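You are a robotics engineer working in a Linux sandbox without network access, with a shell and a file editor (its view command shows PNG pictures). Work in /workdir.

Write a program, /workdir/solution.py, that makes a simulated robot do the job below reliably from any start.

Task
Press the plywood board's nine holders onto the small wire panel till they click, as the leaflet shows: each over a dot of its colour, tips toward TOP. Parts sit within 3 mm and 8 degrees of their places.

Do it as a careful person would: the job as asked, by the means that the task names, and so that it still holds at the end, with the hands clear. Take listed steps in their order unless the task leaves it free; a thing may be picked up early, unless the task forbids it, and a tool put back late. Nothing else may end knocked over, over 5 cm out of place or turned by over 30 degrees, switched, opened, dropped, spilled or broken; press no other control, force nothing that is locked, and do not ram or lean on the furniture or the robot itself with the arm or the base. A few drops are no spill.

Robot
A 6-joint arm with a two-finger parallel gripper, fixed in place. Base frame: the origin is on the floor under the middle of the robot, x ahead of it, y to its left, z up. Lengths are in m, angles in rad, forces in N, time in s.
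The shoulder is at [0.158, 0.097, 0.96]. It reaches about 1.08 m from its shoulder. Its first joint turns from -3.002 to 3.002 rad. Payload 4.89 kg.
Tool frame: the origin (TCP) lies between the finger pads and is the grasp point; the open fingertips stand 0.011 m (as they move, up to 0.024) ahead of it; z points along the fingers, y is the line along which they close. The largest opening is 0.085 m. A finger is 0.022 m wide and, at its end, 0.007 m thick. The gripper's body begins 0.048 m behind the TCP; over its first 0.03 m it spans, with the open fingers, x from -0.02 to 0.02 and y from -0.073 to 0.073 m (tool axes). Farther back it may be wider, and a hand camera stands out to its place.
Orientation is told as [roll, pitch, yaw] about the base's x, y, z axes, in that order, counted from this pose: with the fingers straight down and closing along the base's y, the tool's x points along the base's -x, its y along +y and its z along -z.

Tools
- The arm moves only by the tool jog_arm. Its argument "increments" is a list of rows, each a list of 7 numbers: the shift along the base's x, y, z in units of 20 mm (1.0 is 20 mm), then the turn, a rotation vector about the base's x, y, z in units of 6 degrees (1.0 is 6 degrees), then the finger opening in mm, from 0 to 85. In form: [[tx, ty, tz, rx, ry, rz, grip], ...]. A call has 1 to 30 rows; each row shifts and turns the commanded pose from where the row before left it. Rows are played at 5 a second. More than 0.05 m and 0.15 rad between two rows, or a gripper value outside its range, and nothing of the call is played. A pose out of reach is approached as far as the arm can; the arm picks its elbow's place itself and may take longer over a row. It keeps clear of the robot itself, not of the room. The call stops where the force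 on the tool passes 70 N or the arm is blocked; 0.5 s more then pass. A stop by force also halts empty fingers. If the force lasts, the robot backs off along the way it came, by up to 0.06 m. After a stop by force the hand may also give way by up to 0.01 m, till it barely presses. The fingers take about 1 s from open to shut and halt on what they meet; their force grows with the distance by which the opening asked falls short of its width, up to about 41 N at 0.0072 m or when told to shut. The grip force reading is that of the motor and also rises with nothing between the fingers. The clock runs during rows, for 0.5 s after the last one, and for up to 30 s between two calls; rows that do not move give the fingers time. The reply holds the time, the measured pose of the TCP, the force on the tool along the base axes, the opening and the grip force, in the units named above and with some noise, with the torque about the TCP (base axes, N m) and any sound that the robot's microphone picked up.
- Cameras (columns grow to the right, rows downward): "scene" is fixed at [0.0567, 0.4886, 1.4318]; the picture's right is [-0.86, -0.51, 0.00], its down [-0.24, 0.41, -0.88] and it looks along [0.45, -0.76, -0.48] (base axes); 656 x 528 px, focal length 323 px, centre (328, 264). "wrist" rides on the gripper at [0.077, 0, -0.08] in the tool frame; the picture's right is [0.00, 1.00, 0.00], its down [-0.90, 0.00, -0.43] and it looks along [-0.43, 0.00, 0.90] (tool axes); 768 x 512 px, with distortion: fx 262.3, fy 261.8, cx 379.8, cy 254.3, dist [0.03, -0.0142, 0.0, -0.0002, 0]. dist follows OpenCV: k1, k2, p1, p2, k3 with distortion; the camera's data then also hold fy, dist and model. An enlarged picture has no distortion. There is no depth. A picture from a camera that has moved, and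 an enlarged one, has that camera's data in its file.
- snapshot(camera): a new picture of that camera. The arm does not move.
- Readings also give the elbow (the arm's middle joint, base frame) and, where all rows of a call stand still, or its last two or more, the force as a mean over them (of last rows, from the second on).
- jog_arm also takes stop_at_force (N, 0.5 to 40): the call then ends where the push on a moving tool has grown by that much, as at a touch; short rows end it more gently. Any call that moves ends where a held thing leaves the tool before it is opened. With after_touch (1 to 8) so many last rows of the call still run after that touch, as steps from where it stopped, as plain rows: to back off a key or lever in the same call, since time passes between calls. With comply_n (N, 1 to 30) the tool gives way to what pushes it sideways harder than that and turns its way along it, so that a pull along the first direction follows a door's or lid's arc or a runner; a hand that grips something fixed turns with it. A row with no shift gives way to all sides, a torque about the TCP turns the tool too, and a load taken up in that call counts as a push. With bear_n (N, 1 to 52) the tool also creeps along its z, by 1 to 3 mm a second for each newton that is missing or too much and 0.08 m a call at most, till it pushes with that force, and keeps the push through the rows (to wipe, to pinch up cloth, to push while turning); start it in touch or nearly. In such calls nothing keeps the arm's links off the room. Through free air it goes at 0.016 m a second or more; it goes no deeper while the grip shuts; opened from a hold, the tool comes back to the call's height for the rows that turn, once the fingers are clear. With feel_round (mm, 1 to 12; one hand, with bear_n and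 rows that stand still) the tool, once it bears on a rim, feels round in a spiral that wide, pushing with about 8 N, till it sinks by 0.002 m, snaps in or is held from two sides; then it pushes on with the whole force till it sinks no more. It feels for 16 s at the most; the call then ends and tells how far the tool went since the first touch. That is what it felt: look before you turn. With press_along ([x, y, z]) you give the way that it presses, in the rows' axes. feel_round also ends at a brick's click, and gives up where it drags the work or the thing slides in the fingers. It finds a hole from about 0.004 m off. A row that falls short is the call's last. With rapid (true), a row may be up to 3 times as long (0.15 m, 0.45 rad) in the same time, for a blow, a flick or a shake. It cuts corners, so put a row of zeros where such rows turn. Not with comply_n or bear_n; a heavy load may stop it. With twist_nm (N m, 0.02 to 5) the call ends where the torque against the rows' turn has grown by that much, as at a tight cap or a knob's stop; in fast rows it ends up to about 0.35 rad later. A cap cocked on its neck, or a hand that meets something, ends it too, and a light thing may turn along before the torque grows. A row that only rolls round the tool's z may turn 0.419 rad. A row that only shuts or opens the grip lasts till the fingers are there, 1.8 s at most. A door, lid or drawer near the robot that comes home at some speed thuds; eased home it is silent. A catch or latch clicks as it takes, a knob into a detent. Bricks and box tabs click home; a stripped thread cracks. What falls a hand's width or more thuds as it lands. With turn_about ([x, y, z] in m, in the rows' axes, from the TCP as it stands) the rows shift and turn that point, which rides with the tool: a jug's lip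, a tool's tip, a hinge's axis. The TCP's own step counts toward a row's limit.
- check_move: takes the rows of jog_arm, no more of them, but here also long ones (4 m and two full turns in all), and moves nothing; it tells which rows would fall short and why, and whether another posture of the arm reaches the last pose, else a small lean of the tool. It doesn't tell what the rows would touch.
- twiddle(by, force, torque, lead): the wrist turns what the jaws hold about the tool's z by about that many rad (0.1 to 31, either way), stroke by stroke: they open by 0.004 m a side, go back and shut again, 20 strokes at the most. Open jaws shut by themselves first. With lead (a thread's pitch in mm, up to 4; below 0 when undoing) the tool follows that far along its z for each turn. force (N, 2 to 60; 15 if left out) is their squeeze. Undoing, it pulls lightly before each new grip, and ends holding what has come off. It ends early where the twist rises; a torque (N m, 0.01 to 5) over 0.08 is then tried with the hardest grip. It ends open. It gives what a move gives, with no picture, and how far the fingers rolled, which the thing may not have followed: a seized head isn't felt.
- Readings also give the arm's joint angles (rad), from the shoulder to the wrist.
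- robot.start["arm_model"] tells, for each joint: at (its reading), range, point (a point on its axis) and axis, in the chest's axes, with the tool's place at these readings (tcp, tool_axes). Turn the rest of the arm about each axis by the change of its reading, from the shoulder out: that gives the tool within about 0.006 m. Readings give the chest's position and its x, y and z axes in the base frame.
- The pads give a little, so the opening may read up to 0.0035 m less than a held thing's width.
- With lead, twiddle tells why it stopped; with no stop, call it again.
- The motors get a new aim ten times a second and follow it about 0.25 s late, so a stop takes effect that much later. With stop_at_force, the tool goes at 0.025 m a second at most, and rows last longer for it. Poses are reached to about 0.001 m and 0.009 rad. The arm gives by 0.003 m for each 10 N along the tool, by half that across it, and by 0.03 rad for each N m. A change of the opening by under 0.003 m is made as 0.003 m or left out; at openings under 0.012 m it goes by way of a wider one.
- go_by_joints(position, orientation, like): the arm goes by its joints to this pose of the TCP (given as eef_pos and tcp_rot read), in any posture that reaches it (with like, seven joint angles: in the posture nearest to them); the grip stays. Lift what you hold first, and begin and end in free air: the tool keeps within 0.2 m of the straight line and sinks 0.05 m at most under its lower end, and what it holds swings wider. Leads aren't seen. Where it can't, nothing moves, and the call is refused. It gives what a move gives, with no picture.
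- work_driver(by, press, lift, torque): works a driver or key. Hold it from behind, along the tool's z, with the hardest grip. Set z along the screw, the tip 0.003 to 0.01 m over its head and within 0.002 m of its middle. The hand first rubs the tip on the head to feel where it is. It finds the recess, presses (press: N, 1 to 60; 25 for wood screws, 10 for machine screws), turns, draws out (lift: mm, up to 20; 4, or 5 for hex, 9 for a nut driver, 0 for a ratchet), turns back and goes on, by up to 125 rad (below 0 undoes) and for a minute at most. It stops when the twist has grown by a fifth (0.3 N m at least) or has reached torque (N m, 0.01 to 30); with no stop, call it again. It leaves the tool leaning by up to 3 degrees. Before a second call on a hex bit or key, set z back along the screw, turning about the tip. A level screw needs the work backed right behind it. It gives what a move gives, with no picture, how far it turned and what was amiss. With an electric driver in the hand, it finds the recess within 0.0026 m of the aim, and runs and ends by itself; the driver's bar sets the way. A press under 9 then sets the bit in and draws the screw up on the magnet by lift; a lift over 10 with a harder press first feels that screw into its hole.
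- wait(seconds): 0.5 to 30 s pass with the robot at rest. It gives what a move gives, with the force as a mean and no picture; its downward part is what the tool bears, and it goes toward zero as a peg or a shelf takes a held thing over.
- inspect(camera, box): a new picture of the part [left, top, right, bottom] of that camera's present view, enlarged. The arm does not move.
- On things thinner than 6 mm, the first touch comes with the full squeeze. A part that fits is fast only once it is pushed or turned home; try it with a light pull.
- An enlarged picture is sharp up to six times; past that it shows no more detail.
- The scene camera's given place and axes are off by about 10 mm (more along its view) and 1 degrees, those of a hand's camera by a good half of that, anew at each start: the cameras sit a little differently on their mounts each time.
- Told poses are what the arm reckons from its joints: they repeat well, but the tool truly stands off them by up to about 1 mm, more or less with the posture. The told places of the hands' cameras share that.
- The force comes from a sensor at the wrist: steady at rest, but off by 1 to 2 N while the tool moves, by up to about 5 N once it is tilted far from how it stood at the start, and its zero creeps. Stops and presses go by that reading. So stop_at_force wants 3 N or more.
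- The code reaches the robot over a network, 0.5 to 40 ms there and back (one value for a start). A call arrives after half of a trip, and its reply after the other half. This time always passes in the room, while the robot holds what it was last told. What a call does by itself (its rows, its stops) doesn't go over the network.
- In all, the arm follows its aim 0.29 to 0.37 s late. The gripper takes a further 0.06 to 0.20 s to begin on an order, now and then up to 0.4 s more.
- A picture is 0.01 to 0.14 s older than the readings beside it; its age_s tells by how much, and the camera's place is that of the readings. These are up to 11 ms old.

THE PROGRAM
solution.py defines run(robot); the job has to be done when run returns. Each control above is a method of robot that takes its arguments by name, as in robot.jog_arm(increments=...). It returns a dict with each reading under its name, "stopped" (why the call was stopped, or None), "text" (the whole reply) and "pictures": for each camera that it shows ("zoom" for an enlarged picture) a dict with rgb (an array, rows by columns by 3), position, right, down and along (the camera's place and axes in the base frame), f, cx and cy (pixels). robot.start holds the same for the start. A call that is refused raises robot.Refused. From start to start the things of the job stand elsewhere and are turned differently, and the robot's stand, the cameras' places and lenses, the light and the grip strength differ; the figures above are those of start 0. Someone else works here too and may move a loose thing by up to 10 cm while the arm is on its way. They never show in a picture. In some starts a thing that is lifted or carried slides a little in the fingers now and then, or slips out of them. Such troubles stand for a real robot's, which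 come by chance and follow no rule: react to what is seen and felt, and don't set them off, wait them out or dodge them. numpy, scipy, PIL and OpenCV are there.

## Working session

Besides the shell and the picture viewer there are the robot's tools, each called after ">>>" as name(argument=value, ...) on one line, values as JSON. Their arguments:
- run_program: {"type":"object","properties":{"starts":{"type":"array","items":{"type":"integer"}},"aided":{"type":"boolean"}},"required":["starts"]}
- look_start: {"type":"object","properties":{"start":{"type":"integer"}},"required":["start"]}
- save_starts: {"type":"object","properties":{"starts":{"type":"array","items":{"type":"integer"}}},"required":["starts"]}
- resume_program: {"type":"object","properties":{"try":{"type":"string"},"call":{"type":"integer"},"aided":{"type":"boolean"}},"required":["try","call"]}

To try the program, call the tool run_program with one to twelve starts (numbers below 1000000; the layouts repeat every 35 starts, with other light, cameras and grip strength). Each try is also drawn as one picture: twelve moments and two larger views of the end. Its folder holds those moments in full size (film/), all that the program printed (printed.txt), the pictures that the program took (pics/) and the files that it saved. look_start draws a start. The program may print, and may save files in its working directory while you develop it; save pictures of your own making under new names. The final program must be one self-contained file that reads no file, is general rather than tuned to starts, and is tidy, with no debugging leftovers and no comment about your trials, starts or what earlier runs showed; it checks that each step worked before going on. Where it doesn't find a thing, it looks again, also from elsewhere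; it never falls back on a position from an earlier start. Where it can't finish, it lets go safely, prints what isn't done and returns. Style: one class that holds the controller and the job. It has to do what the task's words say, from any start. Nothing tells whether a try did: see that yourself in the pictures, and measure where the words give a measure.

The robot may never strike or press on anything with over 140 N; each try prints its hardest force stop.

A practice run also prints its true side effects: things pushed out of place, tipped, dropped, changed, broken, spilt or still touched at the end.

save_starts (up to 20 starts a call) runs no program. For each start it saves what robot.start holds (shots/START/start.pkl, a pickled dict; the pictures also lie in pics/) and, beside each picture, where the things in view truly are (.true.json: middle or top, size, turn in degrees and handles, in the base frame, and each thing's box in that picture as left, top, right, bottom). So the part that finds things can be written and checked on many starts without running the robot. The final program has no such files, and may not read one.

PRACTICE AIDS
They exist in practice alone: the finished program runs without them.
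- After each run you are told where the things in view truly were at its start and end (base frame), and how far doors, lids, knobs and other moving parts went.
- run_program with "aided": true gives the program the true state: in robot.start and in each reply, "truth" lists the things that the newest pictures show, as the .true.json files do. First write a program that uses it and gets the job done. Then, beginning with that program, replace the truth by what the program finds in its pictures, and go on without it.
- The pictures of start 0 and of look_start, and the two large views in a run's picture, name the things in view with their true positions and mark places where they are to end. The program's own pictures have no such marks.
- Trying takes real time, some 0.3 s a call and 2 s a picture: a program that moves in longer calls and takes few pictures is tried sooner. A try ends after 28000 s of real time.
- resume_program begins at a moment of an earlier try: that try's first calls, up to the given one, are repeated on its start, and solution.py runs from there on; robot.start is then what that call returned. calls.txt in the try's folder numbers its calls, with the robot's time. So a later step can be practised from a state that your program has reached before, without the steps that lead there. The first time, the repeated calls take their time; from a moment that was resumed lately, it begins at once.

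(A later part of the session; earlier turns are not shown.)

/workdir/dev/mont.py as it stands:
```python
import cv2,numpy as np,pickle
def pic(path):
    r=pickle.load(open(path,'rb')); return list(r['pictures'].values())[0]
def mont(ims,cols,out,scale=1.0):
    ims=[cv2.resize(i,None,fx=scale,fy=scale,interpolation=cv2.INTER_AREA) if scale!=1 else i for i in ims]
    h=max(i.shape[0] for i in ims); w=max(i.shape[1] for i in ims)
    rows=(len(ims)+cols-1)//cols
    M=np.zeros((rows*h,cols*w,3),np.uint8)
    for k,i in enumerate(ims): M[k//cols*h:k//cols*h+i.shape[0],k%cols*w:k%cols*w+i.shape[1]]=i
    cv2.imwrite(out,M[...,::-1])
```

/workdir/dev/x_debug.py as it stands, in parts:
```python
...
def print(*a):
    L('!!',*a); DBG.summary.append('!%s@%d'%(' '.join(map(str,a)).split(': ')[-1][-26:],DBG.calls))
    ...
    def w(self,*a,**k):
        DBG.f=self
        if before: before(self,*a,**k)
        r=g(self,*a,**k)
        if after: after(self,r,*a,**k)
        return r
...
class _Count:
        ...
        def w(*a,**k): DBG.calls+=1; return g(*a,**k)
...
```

```bash
cd /workdir; grep -B34 -A16 "go over the wires" runs/014_start14/log.txt | cut -c1-130; echo; grep -B8 -A3 DOUBT runs/014_start16/log.txt | cut -c1-150; echo;  awk '/^STEP 2/,/^STEP 3/' runs/014_start17/log.txt | grep -v -E "load|wires|feel|sight|STEP" | cut -c1-190 | head -40
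```

```text
   sight#43 free x1 sup 0.92 d [-0.1 -0.7 -0. ] [ 0.3  1.2 -0.2] gap 23.0 
STEP 7 call 575
  look#25 call 581 [280. -20.   8.] 3 views: white[282 -20   9] el0 az-94 s1.69
 t1218 call 581 stand white[282 -20   9] el0 az-94 s1.69 c3.12 m0.24 axy w18 o27 lean 39>49 at[270  -6]
   sight#44 free x1 sup 0.91 d [ 0. -1.  0.] [0.1 0.3 0.4] gap 27.3 
   feel short 1.0 [-1.  -0.1  0.1] F [ 1.6 -2.   2.5] 
   sight#45 held x1 sup 0.89 d [-0.5 -0.4 -0.3] [-0.1 -0.1  0.1] gap 17.9 
   feel short 3.1 [ 0.1 -0.5  3.1] F [ 1.4 -0.5  0.8] stop
STEP 7 call 597
  look#26 call 603 [270.  -6.  16.] 3 views: white[199  -6   9] el0 az158 s1.53 | white[270  -5  16] el89 az-24 s1.73
 t1266 call 603 SEAT white[270  -5  16] el89 az-24 s1.73 c-0.80 m0.86 axx w9 o18 lean 0>0 tip16.5
   sight#46 free x1 sup 0.90 d [-0.8 -0.2 -0.4] [ 0.3  0.3 -0.2] gap 17.9 
   feel short 0.9 [-0.6  0.6 -0.1] F [ 0.  -0.7  1.1] 
   sight#47 held x1 sup 0.78 d [ 1.7 -0.6  1.3] [-0.1 -0.1  0.2] gap 9.0 
   wires 0.87 [ 0.4 -0.2 -0.3]
   feel short 17.1 [-0.2  0.1 17.1] F [-0.3 -0.8  0.2] stop
   sight#48 held x1 sup 0.79 d [-0.1 -0.2 -0.1] [ 0.1  0.2 -0.4] gap 9.0 
   wires 0.84 [ 0.4  0.  -0.4]
   feel short 18.0 [-0.  -0.7 18. ] F [ 0.4 -1.   1.2] stop
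   sight#49 held x1 sup 0.76 d [0.4 0.4 0.4] [ 0.1 -0.1 -0.2] gap 9.0 
   wires 0.83 [ 0.4 -0.5 -0.4]
   feel short 9.0 [0.8 0.6 9. ] F [-0.4 -1.2  1.8] stop
   sight#50 held x1 sup 0.77 d [-0.3 -0.1 -0.2] [ 0.2 -0.  -0.2] gap 9.0 
   wires 0.86 [ 0.2  0.8 -0.4]
   feel short 9.2 [-1.4 -0.1  9.1] F [-0.2 -2.3  0.8] stop
   sight#51 held x1 sup 0.80 d [ 0.2 -0.1  0.2] [-0.1  0.7  0. ] gap 9.0 
   wires 0.85 [-0.5  0.6 -0.4]
   feel short 17.2 [-0.1 -0.  17.2] F [ 0.6 -1.   0.8] stop
   sight#52 held x1 sup 0.74 d [-0.2  0.1 -0.1] [ 0.2 -0.7 -0. ] gap 9.0 
   wires 0.85 [-0.4  0.6 -0.4]
   feel short 17.5 [ 0.5 -0.1 17.5] F [ 0.2 -1.1  0.8] stop
   sight#53 held x1 sup 0.83 d [-0.1 -0.7 -0.1] [-0.8 -0.2  0.6] gap 9.0 
   wires 0.84 [-0.3  0.6 -0.3]
   feel short 9.0 [0.5 0.3 9. ] F [ 0.6 -1.6  1.5] stop
!! Setback: the legs of the short clip hook don't go over the wires
STEP 7 call 662
!! PARK
   sight#54 held x1 sup 0.84 d [-0.   0.5  0. ] [ 0.2  0.5 -0.3] gap 9.0 
   feel short 6.8 [ 0.4 -0.2  6.8] F [ 1.2 -1.8  1.9] stop
STEP 7 call 670
  look#27 call 676 [-210.  -16.   19.] 3 views: white[-211  -14   16] el89 az-18 s1.69
 t1396 call 676 SEAT white[-211  -14   16] el89 az-18 s1.69 c-0.80 m0.86 axx w9 o18 lean 0>0 tip16.5
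   sight#55 free x1 sup 0.92 d [ 0.3 -0.6  0.2] [0.4 0.3 0.4] gap 17.9 
   feel short 1.1 [ 0.6  0.8 -0.3] F [ 0.5 -0.9  1. ] 
   sight#56 held x1 sup 0.81 d [-0.4 -0.8 -0.3] [ 0.1  1.1 -0.2] gap 9.0 
   wires 0.85 [-0.5 -0.2 -0.4]
   feel short 5.8 [0.5 0.1 5.8] F [ 0.6 -0.9  1.4] stop
   load 55.0 F [-0.6 -1.6 27.4] at [-0.4  0.1  2.5] True gap 9.0
   load 2.0 F [0.7 0.  2.5] at [-0.4  0.1  2.6] True gap 9.0
   sight#57 free x1 sup 0.89 d [-0.1  0.7 -0. ] [-0.  -0.   0.8] gap 17.9 
STEP 8 call 705

   sight#21 free x1 sup 0.89 d [-1.5  0.8 -0.6] [-0.1 -0.   0.3] gap 18.1 
   feel short 0.6 [-0.3 -0.2 -0.5] F [-0.2  1.  -0.1] 
   sight#22 held x1 sup 0.82 d [0.2 1.2 0.2] [-0.4  1.2 -0.1] gap 8.8 
   wires 0.87 [ 2.6 -1.4  0.1]
   feel short 5.7 [ 0.9 -0.4  5.7] F [0.2 1.2 1.1] stop
   load 55.0 F [-2.5  0.3 23.6] at [ 2.7 -0.8  2.7] True gap 8.8
   load 2.0 F [0.5 1.6 2.7] at [ 2.8 -0.8  2.7] True gap 8.8
   sight#23 free x1 sup 0.30 d [-1.7  0.6 -0.8] [ 0.4  0.4 -0. ] gap 17.6 
!! DOUBT
  look#11 call 322 [110.  36.  31.] 3 views: white[177  59   8] el0 az77 s1.57 | green[112  35  31] el89 az-53 s1.19
STEP 5 call 322
  look#12 call 328 [-307. -101.    5.] 3 views: blue[-306 -101    5] el24 az40 s1.83

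  look#3 call 98 [191.  82.   9.] 3 views: blue[258 116   5] el13 az-25 s1.71 | orange[192  81   9] el0 az153 s1.80 | white[230  79   9] el0 az-79 s1.74
 t190 call 98 stand orange[192  81   9] el0 az153 s1.80 c3.35 m0.16 axx w28 o37 lean 29>59 at[190  54]
   STOP call 106 stopped in row 5: the held thing left the tool; the commanded pose is now the measured one gap 0.0 [ 0.4  2.2 -0.8]
!! Setback: the pliers fork slipped out of the fingers
  look#4 call 113 [192.  82.  10.] 3 views: blue[258 116   5] el13 az-25 s1.71 | orange[188  84   9] el0 az153 s1.82 | white[230  80   8] el0 az-79 s1.74
 t244 call 113 lay orange[188  84   9] el0 az153 s1.82 c4.38 m0.56 axx w28 o37 lean 1>5 at[202  72]
  look#5 call 135 [190.  54.   9.] 3 views: white[202  -1   8] el0 az-101 s1.55 | orange[190  53   7] el-6 az-124 s1.81
  look#6 call 141 [202.  -1.   8.] 3 views: green[274 -12   7] el-6 az-117 s1.60 | orange[190  53   7] el-6 az-124 s1.81 | white[203  -1   9] el0 az-101 s1.81
 t335 call 141 stand white[203  -1   9] el0 az-101 s1.81 c6.31 m0.51 axy w18 o27 lean 40>49 at[210 -16]
  look#7 call 163 [190.  53.   7.] 3 views: white[210 -16  16] el89 az-21 s1.81 | orange[189  53   7] el-5 az-124 s1.82 | white[230  79   8] el0 az-79 s1.76
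 t398 call 163 lay orange[189  53   7] el-5 az-124 s1.82 c6.96 m0.62 axx w28 o37 lean 0>0 at[202  52]
  look#8 call 186 [210. -16.  16.] 3 views: green[274 -12   7] el-6 az-117 s1.60 | orange[190  35   7] el-5 az-124 s1.82 | white[211 -15  16] el89 az-77 s1.80
 t469 call 186 stand white[211 -15  16] el89 az-77 s1.80 c4.72 m1.00 axy w18 o27 lean 0>0 at[200 -36]
  look#9 call 208 [190.  35.   7.] 3 views: white[230  79   8] el0 az-79 s1.76 | white[200 -35  16] el89 az-64 s1.80 | orange[190  34   8] el-5 az-124 s1.84
 t532 call 208 DRAG orange[190  34   8] el-5 az-124 s1.84 way [ 39. -22.   0.] c7.31 lean 0
  look#10 call 220 [209.  23.   8.] 3 views: green[274 -12   7] el-6 az-117 s1.60 | white[230  79   8] el0 az-79 s1.76 | white[200 -35  16] el89 az-64 s1.80 | orange[228  12   7] el-5 az-124
 t568 call 220 stand orange[228  12   7] el-5 az-124 s1.81 c3.35 m0.17 axx w28 o37 lean 45>50 at[200  24]
  look#11 call 242 [200.  24.  21.] 3 views: white[230  79   8] el0 az-79 s1.76 | white[200 -35  16] el89 az-64 s1.80 | orange[201  25  22] el89 az8 s1.81
 t613 call 242 SEAT orange[201  25  22] el89 az8 s1.81 c-1.00 m0.92 axx w28 o37 lean 0>0 tip13.5
```

```bash
cd /workdir/dev; export OMP_NUM_THREADS=1 PYTHONPATH=.:$PYTHONPATH; python3 - <<'E'
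from mont import *
fs=[('014_start14',46),('014_start14',47),('014_start14',49),('014_start14',56),('014_start16',22),('014_start16',23)]
mont([cv2.imread(f'/workdir/runs/{r}/d{k:03d}.jpg')[...,::-1] for r,k in fs],3,'/workdir/v/m.png',0.7)
E
grep -E "wires|load 2.0|DOUBT|SEAT" ../runs/014_start16/log.txt | cut -c1-110 | head -30
```

```text
 t182 call 93 SEAT black[-271   -6   12] el89 az66 s1.68 c-1.22 m0.99 axy w18 o27 lean 0>0 tip10.5
   wires 0.95 [ 0.6 -1.1 -0.3]
   load 2.0 F [0.8 0.  0.9] at [ 0.9 -1.3  2.9] True gap 18.1
 t290 call 152 SEAT orange[202 -26  22] el89 az29 s1.78 c0.11 m0.46 axy w18 o27 lean 0>0 tip9.0
   wires 0.87 [ 1.5  0.9 -0.4]
   load 2.0 F [ 0.1 -0.7  2.4] at [1.7 0.8 2.1] True gap 18.1
 t416 call 214 SEAT green[-209  -16   28] el89 az-107 s1.70 c-0.67 m0.92 axx w9 o18 lean 0>0 tip27.0
   wires 0.90 [-0.  -0.6 -0.3]
   load 2.0 F [4.  0.5 2.4] at [-0.2 -0.3  3. ] True gap 8.8
 t577 call 288 SEAT green[200 -26  28] el89 az-13 s1.75 c-0.67 m0.92 axx w9 o18 lean 0>0 tip27.0
   wires 0.87 [ 2.6 -1.4  0.1]
   load 2.0 F [0.5 1.6 2.7] at [ 2.8 -0.8  2.7] True gap 8.8
!! DOUBT
 t696 call 350 SEAT blue[-269  -18   17] el89 az152 s1.74 c-1.09 m1.00 axy w14 o23 lean 0>0 tip16.5
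   wires 0.90 [ 1.9  0.6 -0.2]
   load 2.0 F [0.6 0.9 3. ] at [1.5 0.5 3.6] True gap 14.0
 t818 call 412 SEAT blue[256  67  16] el89 az141 s1.70 c-0.67 m0.97 axy w14 o23 lean 4>4 tip16.7
   wires 0.85 [ 2.1  0.  -0.6]
   load 2.0 F [ 0.2 -0.1  2.5] at [1.8 0.  2.6] True gap 14.0
 t930 call 466 SEAT white[-209  -15   16] el89 az-90 s1.74 c-0.80 m0.86 axx w9 o18 lean 0>0 tip16.5
   wires 0.85 [ 0.2 -0.2  0.1]
   load 2.0 F [ 0.2 -0.2  3.2] at [ 0.3 -0.3  3.4] True gap 8.8
 t1076 call 543 SEAT white[240 -16  16] el89 az-31 s1.75 c-0.80 m0.86 axx w9 o18 lean 0>0 tip16.5
   wires 0.87 [-0.  -0.5 -0.3]
   load 2.0 F [2.3 0.  1.7] at [-0.1 -0.6  1.9] True gap 8.8
 t1226 call 623 SEAT white[211   4  16] el89 az1 s1.72 c-0.80 m0.86 axx w9 o18 lean 0>0 tip16.5
   wires 0.88 [ 0.2 -0.7 -0. ]
   load 2.0 F [ 0.  -0.3  1.2] at [-0.2 -0.5  2.2] True gap 8.8
```

View /workdir/v/m.png

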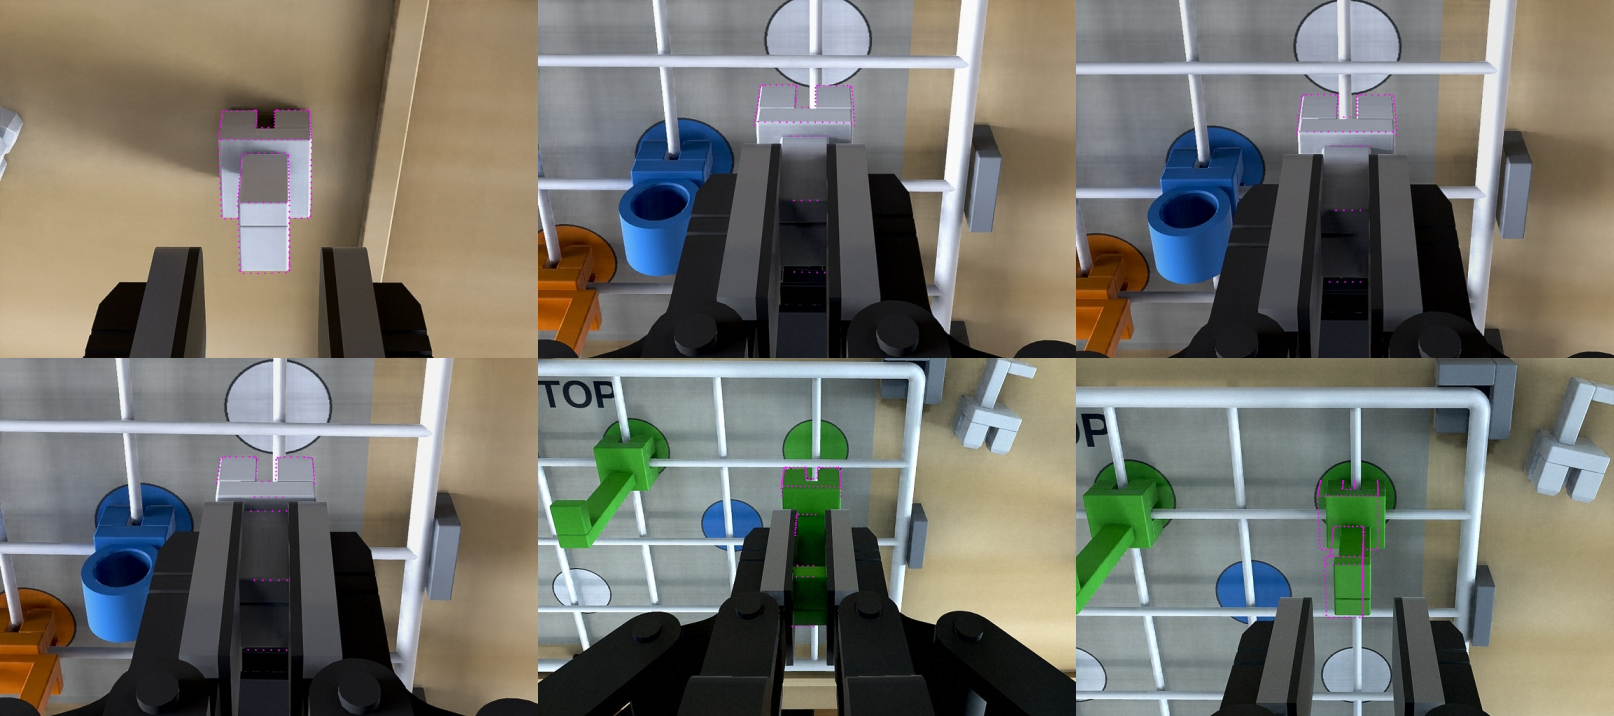

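```bash
cd /workdir; python3 - <<'E'
import re,glob,numpy as np
np.set_printoptions(precision=1,suppress=True,linewidth=200)
allz=[];T=[]
for p in sorted(glob.glob('runs/01[34]_*/log.txt')):
    t=open(p).read(); ds=[];ws=[];fr=[]
    for blk in t.split('STEP ')[1:]:
        hs=re.findall(r'held x1 sup (\S+) d \[(.*?)\]',blk)
        if hs: ds.append(np.array(hs[0][1].split(),float))
        f=re.findall(r'free x1 sup (\S+) d \[(.*?)\]',blk)
        if f: fr.append(np.array(f[0][1].split(),float))
        if 'SEAT' in blk and hs:
            fs=re.findall(r'feel short (\S+)',blk)[1:]
            allz.append(ds[-1][2]); T.append((p[5:16],re.search(r'SEAT (\w+)',blk)[1],ds[-1],hs[0][0],fs))
        ws+=[np.array(w.split(),float) for w in re.findall(r'wires \S+ \[(.*?)\]',blk)]
    ds=np.array(ds); fr=np.array(fr); print(p[5:16],'held med',np.median(ds,0),'free rms',np.sqrt(np.median(fr**2,0)),'wires max',abs(np.array(ws)).max(0))
print(np.sort(allz)[[0,1,2,3]],np.sort(allz)[-14:])
for t in T:
    if len(t[4])>1 or abs(t[2][2])>.7 or (t[4] and float(t[4][0])>6.3): print(*t)
print(np.percentile([float(t[4][-1]) for t in T if t[4]],[0,5,50,95,99]),len(T))
E
```

```text
013_start1/ held med [-0.1 -0.3  0. ] free rms [0.2 0.3 0.1] wires max [0.6 0.8 1.1]
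013_start3/ held med [-0.2  0.  -0.1] free rms [0.3 0.4 0.1] wires max [0.4 0.8 0.6]
013_start6/ held med [-0.1  0.1  0. ] free rms [0.5 0.4 0.2] wires max [1.2 1.  0.4]
013_start7/ held med [-0.2 -0.2 -0.1] free rms [0.1 0.1 0.1] wires max [0.5 0.5 0.3]
013_start8/ held med [-0.1 -0.7 -0.1] free rms [0.8 0.7 0.4] wires max [2.4 1.8 0.6]
013_start9/ held med [-0.2  0.  -0.1] free rms [0.4 0.4 0.2] wires max [0.9 1.4 0.5]
014_start10 held med [-0.1  0.2  0. ] free rms [0.2 0.4 0.1] wires max [0.6 0.4 0.5]
014_start11 held med [-0.2  0.3 -0.1] free rms [0.4 0.5 0.2] wires max [0.5 1.2 0.3]
014_start12 held med [-0.2  0.2 -0.1] free rms [0.2 0.2 0.1] wires max [0.6 0.7 0.5]
014_start13 held med [-0.3  0.5 -0.2] free rms [0.3 0.7 0.2] wires max [1.5 1.2 0.2]
014_start14 held med [-0.2 -0.5 -0.2] free rms [0.2 0.6 0.1] wires max [0.8 0.9 0.6]
014_start15 held med [-0.1  0.   0. ] free rms [0.2 0.5 0.1] wires max [0.6 0.3 0.4]
014_start16 held med [0.  1.4 0. ] free rms [0.7 1.1 0.3] wires max [2.6 1.4 0.6]
014_start17 held med [-0.2  0.  -0.1] free rms [0.3 0.3 0.1] wires max [0.7 0.8 0.4]
014_start18 held med [-0.1  0.6  0. ] free rms [0.3 0.6 0.1] wires max [2.4 1.  0.4]
014_start19 held med [-0.1 -1.  -0.1] free rms [0.5 0.9 0.2] wires max [1.5 1.4 0.6]
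[-0.8 -0.6 -0.6 -0.4] [ 0.3  0.3  0.3  0.3  0.3  0.3  0.3  0.3  0.4  0.4  0.5  0.8  1.3 15.2]
013_start1/ green [ 0.6 -0.2  0.5] 0.91 ['7.0']
013_start1/ green [-0.3 -0.1 -0.2] 0.91 ['6.6']
013_start3/ black [0.  0.2 0. ] 0.96 ['10.2', '4.8']
013_start6/ black [ 0.  -1.  15.2] 0.74 []
013_start6/ black [0.1 0.2 0.1] 0.86 ['6.6']
013_start6/ blue [0.4 0.  0.3] 0.97 ['7.9']
013_start6/ white [ 1.  -0.1  0.8] 0.82 ['12.4', '13.7', '7.6']
013_start7/ white [-1.  -0.  -0.8] 0.89 ['6.0']
013_start8/ green [-0.5 -0.4 -0.3] 0.83 ['6.4']
013_start8/ blue [-0.5 -0.7 -0.3] 0.97 ['6.7']
013_start8/ white [-0.1 -1.  -0.1] 0.81 ['6.4']
013_start8/ white [-0.  -1.3  0. ] 0.77 ['6.7']
014_start10 green [ 0.2 -0.1  0.2] 0.76 ['12.6', '5.4']
014_start10 blue [-0.4  0.5 -0.2] 0.96 ['6.5']
014_start11 blue [0.4 0.4 0.3] 0.97 ['7.5']
014_start11 white [-0.4  0.4 -0.2] 0.93 ['6.4']
014_start14 blue [-0.3 -0.2 -0.2] 0.99 ['6.8']
014_start14 white [ 1.7 -0.6  1.3] 0.78 ['17.1', '18.0', '9.0', '9.2', '17.2', '17.5', '9.0']
014_start14 white [-0.1 -0.9 -0.1] 0.78 ['6.4']
014_start14 white [ 0.5 -0.5  0.4] 0.79 ['6.7']
014_start16 blue [0.1 1.4 0.1] 0.96 ['6.7']
014_start18 blue [-0.1  0.5 -0. ] 0.95 ['6.5']
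014_start18 white [0.2 0.7 0.1] 0.88 ['6.6']
014_start18 white [-0.1  0.6 -0.1] 0.85 ['6.4']
014_start19 blue [-0.1 -1.  -0.1] 0.97 ['6.5']
[4.5 5.1 5.8 6.7 7.8] 140
```

```bash
cd /workdir; wc -l dev/src/*.py; cat dev/src/10_geometry.py dev/src/20_shapes.py
```

```text
  129 dev/src/10_geometry.py
  102 dev/src/20_shapes.py
  142 dev/src/30_hand.py
  112 dev/src/40_pictures.py
  420 dev/src/50_seeing.py
   73 dev/src/60_grips.py
  324 dev/src/70_control.py
  140 dev/src/75_plan.py
  187 dev/src/80_actions.py
  135 dev/src/90_job.py
 1764 total
"""Press the nine holders onto the wire panel, in the leaflet's order.

The hand camera finds the panel by its printed dots, which also calibrate the camera's mount.
Each holder is located by fitting its shape to several views.  A holder that lies on its side is
taken with a leaning hand and stood up on the board, then taken from above, pressed onto its wire
crossing until it clicks, and checked with a light pull and a look.

Poses are 4x4 matrices in the robot's base frame.  The board's frame has its origin on the plywood
under the panel's middle, y toward TOP and z up.  A holder's frame has its origin between the ends
of its legs, y toward its tips and z away from the legs.
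"""
from functools import cache
from itertools import combinations, cycle
from types import SimpleNamespace as Record

import cv2
import numpy as np
from scipy import ndimage
from scipy.optimize import least_squares
from scipy.spatial import ConvexHull
from scipy.spatial.transform import Rotation

MM = 0.001
DEG = np.pi / 180
UP = np.array([0.0, 0.0, 1.0])

# The leaflet's steps: the holder's colour and its wire crossing, in cells from the panel's middle.
LEAFLET = [("black", -3, 1), ("orange", -1, 1), ("green", 1, 1), ("green", 3, 1),
           ("blue", -2, 0), ("blue", 2, 0), ("white", -3, -1), ("white", 0, -1), ("white", 3, -1)]
NAMES = {"black": "caliper sleeve", "orange": "pliers fork", "green": "long clip hook",
         "blue": "pen loop", "white": "short clip hook"}
PITCH = 36.5 * MM
DOTS = np.array([[column * PITCH, row * PITCH, 0.0] for _, column, row in LEAFLET])
DOT_RADIUS = 13.5 * MM
BOARD_THICKNESS = 9 * MM
SEAT_HEIGHT = 2.2 * MM
SEARCH_AREA = np.array([[-0.43, -0.15], [0.43, 0.23]])
DESK_FRONT = -0.125
SAFE_FRONT = -0.02
HOVER = 35 * MM
FINGER_ROOM = 9 * MM
PRESS_LIMIT = 55.0


# ---------------------------------------------------------------- geometry

def unit(v):
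    return v / (np.linalg.norm(v, axis=-1, keepdims=True) + 1e-12)


def dot(a, b):
    return (a * b).sum(-1)


def frame(position=(0.0, 0.0, 0.0), axes=np.eye(3)):
    """Pose(s) from position(s) and rotation matrices."""
    position, axes = np.asarray(position, float), np.asarray(axes, float)
    pose = np.zeros(np.broadcast_shapes(position.shape[:-1], axes.shape[:-2]) + (4, 4))
    pose[..., :3, :3], pose[..., :3, 3], pose[..., 3, 3] = axes, position, 1.0
    return pose


def turn(vector):
    """Rotation matrices of rotation vectors."""
    vector = np.asarray(vector, float)
    return Rotation.from_rotvec(vector.reshape(-1, 3)).as_matrix().reshape(vector.shape + (3,))


def spin(angle):
    """Pose(s) turned about z."""
    return frame(axes=turn(np.multiply.outer(angle, UP)))


def inverse(pose):
    axes = np.swapaxes(pose[..., :3, :3], -1, -2)
    return frame(-(axes @ pose[..., :3, 3:])[..., 0], axes)


def apply(pose, points):
    """Points (n, 3) moved by each pose."""
    return points @ np.swapaxes(pose[..., :3, :3], -1, -2) + pose[..., None, :3, 3]


def shifted(pose, offset):
    return frame(offset) @ pose


def difference(a, b):
    """The shift and the rotation vector that take pose a to pose b."""
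    return b[:3, 3] - a[:3, 3], Rotation.from_matrix(b[:3, :3] @ a[:3, :3].T).as_rotvec()


def grid(*axes):
    """All combinations of the given coordinates, one per row."""
    return np.stack(np.meshgrid(*axes, indexing="ij"), -1).reshape(-1, len(axes))


def box(x0, x1, y0, y1, z0, z1):
    """The lowest and the highest corner of a box that is given in mm."""
    return np.sort(np.array([[x0, y0, z0], [x1, y1, z1]]) * MM, axis=0)


def corners(bounds):
    return grid(*bounds.T)


def skin(bounds, step):
    """Points on the surface of a box, at most a step apart."""
    points = grid(*[np.linspace(a, b, int(np.ceil((b - a) / step)) + 1) for a, b in bounds.T])
    return points[((points == bounds[0]) | (points == bounds[1])).any(1)]


def board_boxes():
    """The plywood with its rim and name plate; the panel's brackets and frame; the wires."""
    wood = [box(-300, 300, -96, 104, -9, 0), box(-300, 300, -96, -90, 0, 4),
            box(-300, 300, 98, 104, 0, 4), box(-300, -294, -96, 104, 0, 4),
            box(294, 300, -96, 104, 0, 4), box(-290, -170, 92, 98, 0, 24)]
    border = []
    for a in (-1, 1):
        border += [box(-149, 149, 70 * a, 76 * a, 7, 13), box(143 * a, 149 * a, -76, 76, 7, 13),
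                   box(-12, 12, 76 * a, 82.5 * a, 0, 12), box(149 * a, 155.5 * a, -12, 12, 0, 12)]
        border += [box(133 * a, 155.5 * a, 60 * b, 82.5 * b, 0, 12) for b in (-1, 1)]
    wires = [box(x - 1.5, x + 1.5, -73, 73, 7, 10) for x in np.arange(-3, 4) * PITCH / MM]
    wires += [box(-146, 146, y - 1.5, y + 1.5, 10, 13) for y in np.arange(-1, 2) * PITCH / MM]
    return wood, border, wires


WOOD, BORDER, WIRES = board_boxes()



# ---------------------------------------------------------------- the holders' shapes

def holder_pieces(colour):
    """The convex pieces of a holder, each as its corner points."""
    leg = np.vstack([corners(box(1.85, 9, 1.85, 9, 2, 10)), corners(box(2.85, 8, 2.85, 8, 0, 0))[::2]])
    pieces = [leg * [a, b, 1] for a in (-1, 1) for b in (-1, 1)]
    boxes = [box(-9, 9, -9, 9, 10, 15)]
    if colour == "black":
        boxes += [box(9.5 * a, 12 * a, -9, 9, 15, 22) for a in (-1, 1)] + [box(-12, 12, -9, 9, 22, 25)]
    elif colour == "orange":
        boxes += [box(-14, 14, -6, 6, 15, 18)]
        for a in (-1, 1):
            boxes += [box(8 * a, 14 * a, -6, -1, 18, 45), box(8 * a, 14 * a, -1, 9, 41, 45)]
    elif colour == "blue":
        for k in range(16):
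            radius, y, angle = grid([6.55, 9.7], [-7, 7], np.array([k - 0.5, k + 0.5]) * np.pi / 8).T
            pieces.append(np.stack([radius * np.cos(angle), y, 23.5 + radius * np.sin(angle)], -1) * MM)
    else:
        top = 57 if colour == "green" else 33
        boxes += [box(-4.5, 4.5, -6, -1, 15, top), box(-4.5, 4.5, -1, 9, top - 4, top)]
    return pieces + [corners(b) for b in boxes]


def face_planes(piece):
    """The planes of a convex piece's faces, repeated to make ten."""
    planes = ConvexHull(piece).equations
    distinct = np.unique(np.round(planes * [1, 1, 1, 100], 4) + 0.0, axis=0, return_index=True)[1]
    return np.resize(planes[distinct], (10, 4))


def inside(planes, points):
    """Which points lie in any of the convex pieces with these planes."""
    return np.any([(points @ faces[:, :3].T + faces[:, 3] < 1e-6).all(-1) for faces in planes], axis=0)


def blocked(planes, points, eye):
    """Which points are hidden from the eye by the convex pieces with these planes."""
    normals, offsets = planes[..., :3].reshape(-1, 3).T, planes[..., 3].ravel()
    size = (len(points), *planes.shape[:2])
    rate = ((eye - points) @ normals).reshape(size)
    reach = -(points @ normals + offsets + 0.04 * MM).reshape(size) / np.where(rate == 0, 1e-12, rate)
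    enter, leave = np.where(rate < 0, reach, 0).max(2), np.where(rate >= 0, reach, 1).min(2)
    return (enter < leave).any(1)


def creases(pieces, planes):
    """Points along the edges at which the surface bends sharply, and the edges' directions."""
    points, directions = [], []
    for piece, faces in zip(pieces, planes):
        touching = abs(piece @ faces[:, :3].T + faces[:, 3]) < 1e-7
        for a, b in combinations(range(len(piece)), 2):
            if len(np.unique(faces[touching[a] & touching[b]], axis=0)) > 1:
                count = max(1, round(np.linalg.norm(piece[b] - piece[a]) / (1.3 * MM)))
                points += list(piece[a] + np.outer((np.arange(count) + 0.5) / count, piece[b] - piece[a]))
                directions += [unit(piece[b] - piece[a])] * count
    points, directions = np.array(points), np.array(directions)
    across = unit(np.cross(directions, [0.3, 0.5, 0.8]))
    solid = np.mean([inside(planes, points + 0.1 * MM * (np.cos(a) * across + np.sin(a) * np.cross(directions, across)))
                     for a in np.arange(36) * 10 * DEG], axis=0)
    sharp = (abs(solid - 0.5) > 0.1) & (solid < 0.9)
    return points[sharp], directions[sharp]


def spread_out(points, count):
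    """Some of the points, as far from each other as can be."""
    chosen, distance = [], np.linalg.norm(points - points.mean(0), axis=1)
    for _ in range(count):
        chosen.append(points[distance.argmax()])
        distance = np.minimum(distance, np.linalg.norm(points - chosen[-1], axis=1))
    return np.array(chosen)


def side_rests(hull, weight_centre):
    """The poses in which a holder lies on each of its four sides, with its top end toward x."""
    normals, offsets = hull.equations[:, :3], hull.equations[:, 3]
    rests = []
    for side in turn(np.outer(np.arange(4) * np.pi / 2, UP))[:, 0]:
        face = np.argmin(-(normals @ weight_centre + offsets) / np.maximum(normals @ side, 1e-9))
        across = unit(np.cross(UP, normals[face]))
        rests.append(frame(-offsets[face] * UP, [np.cross(normals[face], across), across, -normals[face]]))
    return rests


@cache
def holder_shape(colour):
    """All that is needed to see a holder and to keep clear of it."""
    pieces = holder_pieces(colour)
    planes = np.array([face_planes(piece) for piece in pieces])
    edges, directions = creases(pieces, planes)
    vertices = np.vstack(pieces)
    ticks = [np.arange(-15, 15, 0.5), np.arange(-10, 10, 0.5), np.arange(-1, 58, 0.5)]
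    cells = (grid(*ticks) + 0.25) * MM
    solid = inside(planes, cells).reshape([len(t) for t in ticks])
    hull, weight_centre = ConvexHull(vertices), cells[solid.ravel()].mean(0)
    return Record(pieces=pieces, planes=planes, edges=edges, directions=directions,
                  probes=spread_out(edges, 48), corners=vertices[hull.vertices],
                  surface=cells[(solid & ~ndimage.binary_erosion(solid)).ravel()],
                  weight_centre=weight_centre, middle=UP * vertices[:, 2].max() / 2,
                  height=vertices[:, 2].max(), symmetric=colour in ("black", "blue"),
                  rests=[np.eye(4), *side_rests(hull, weight_centre)])
```

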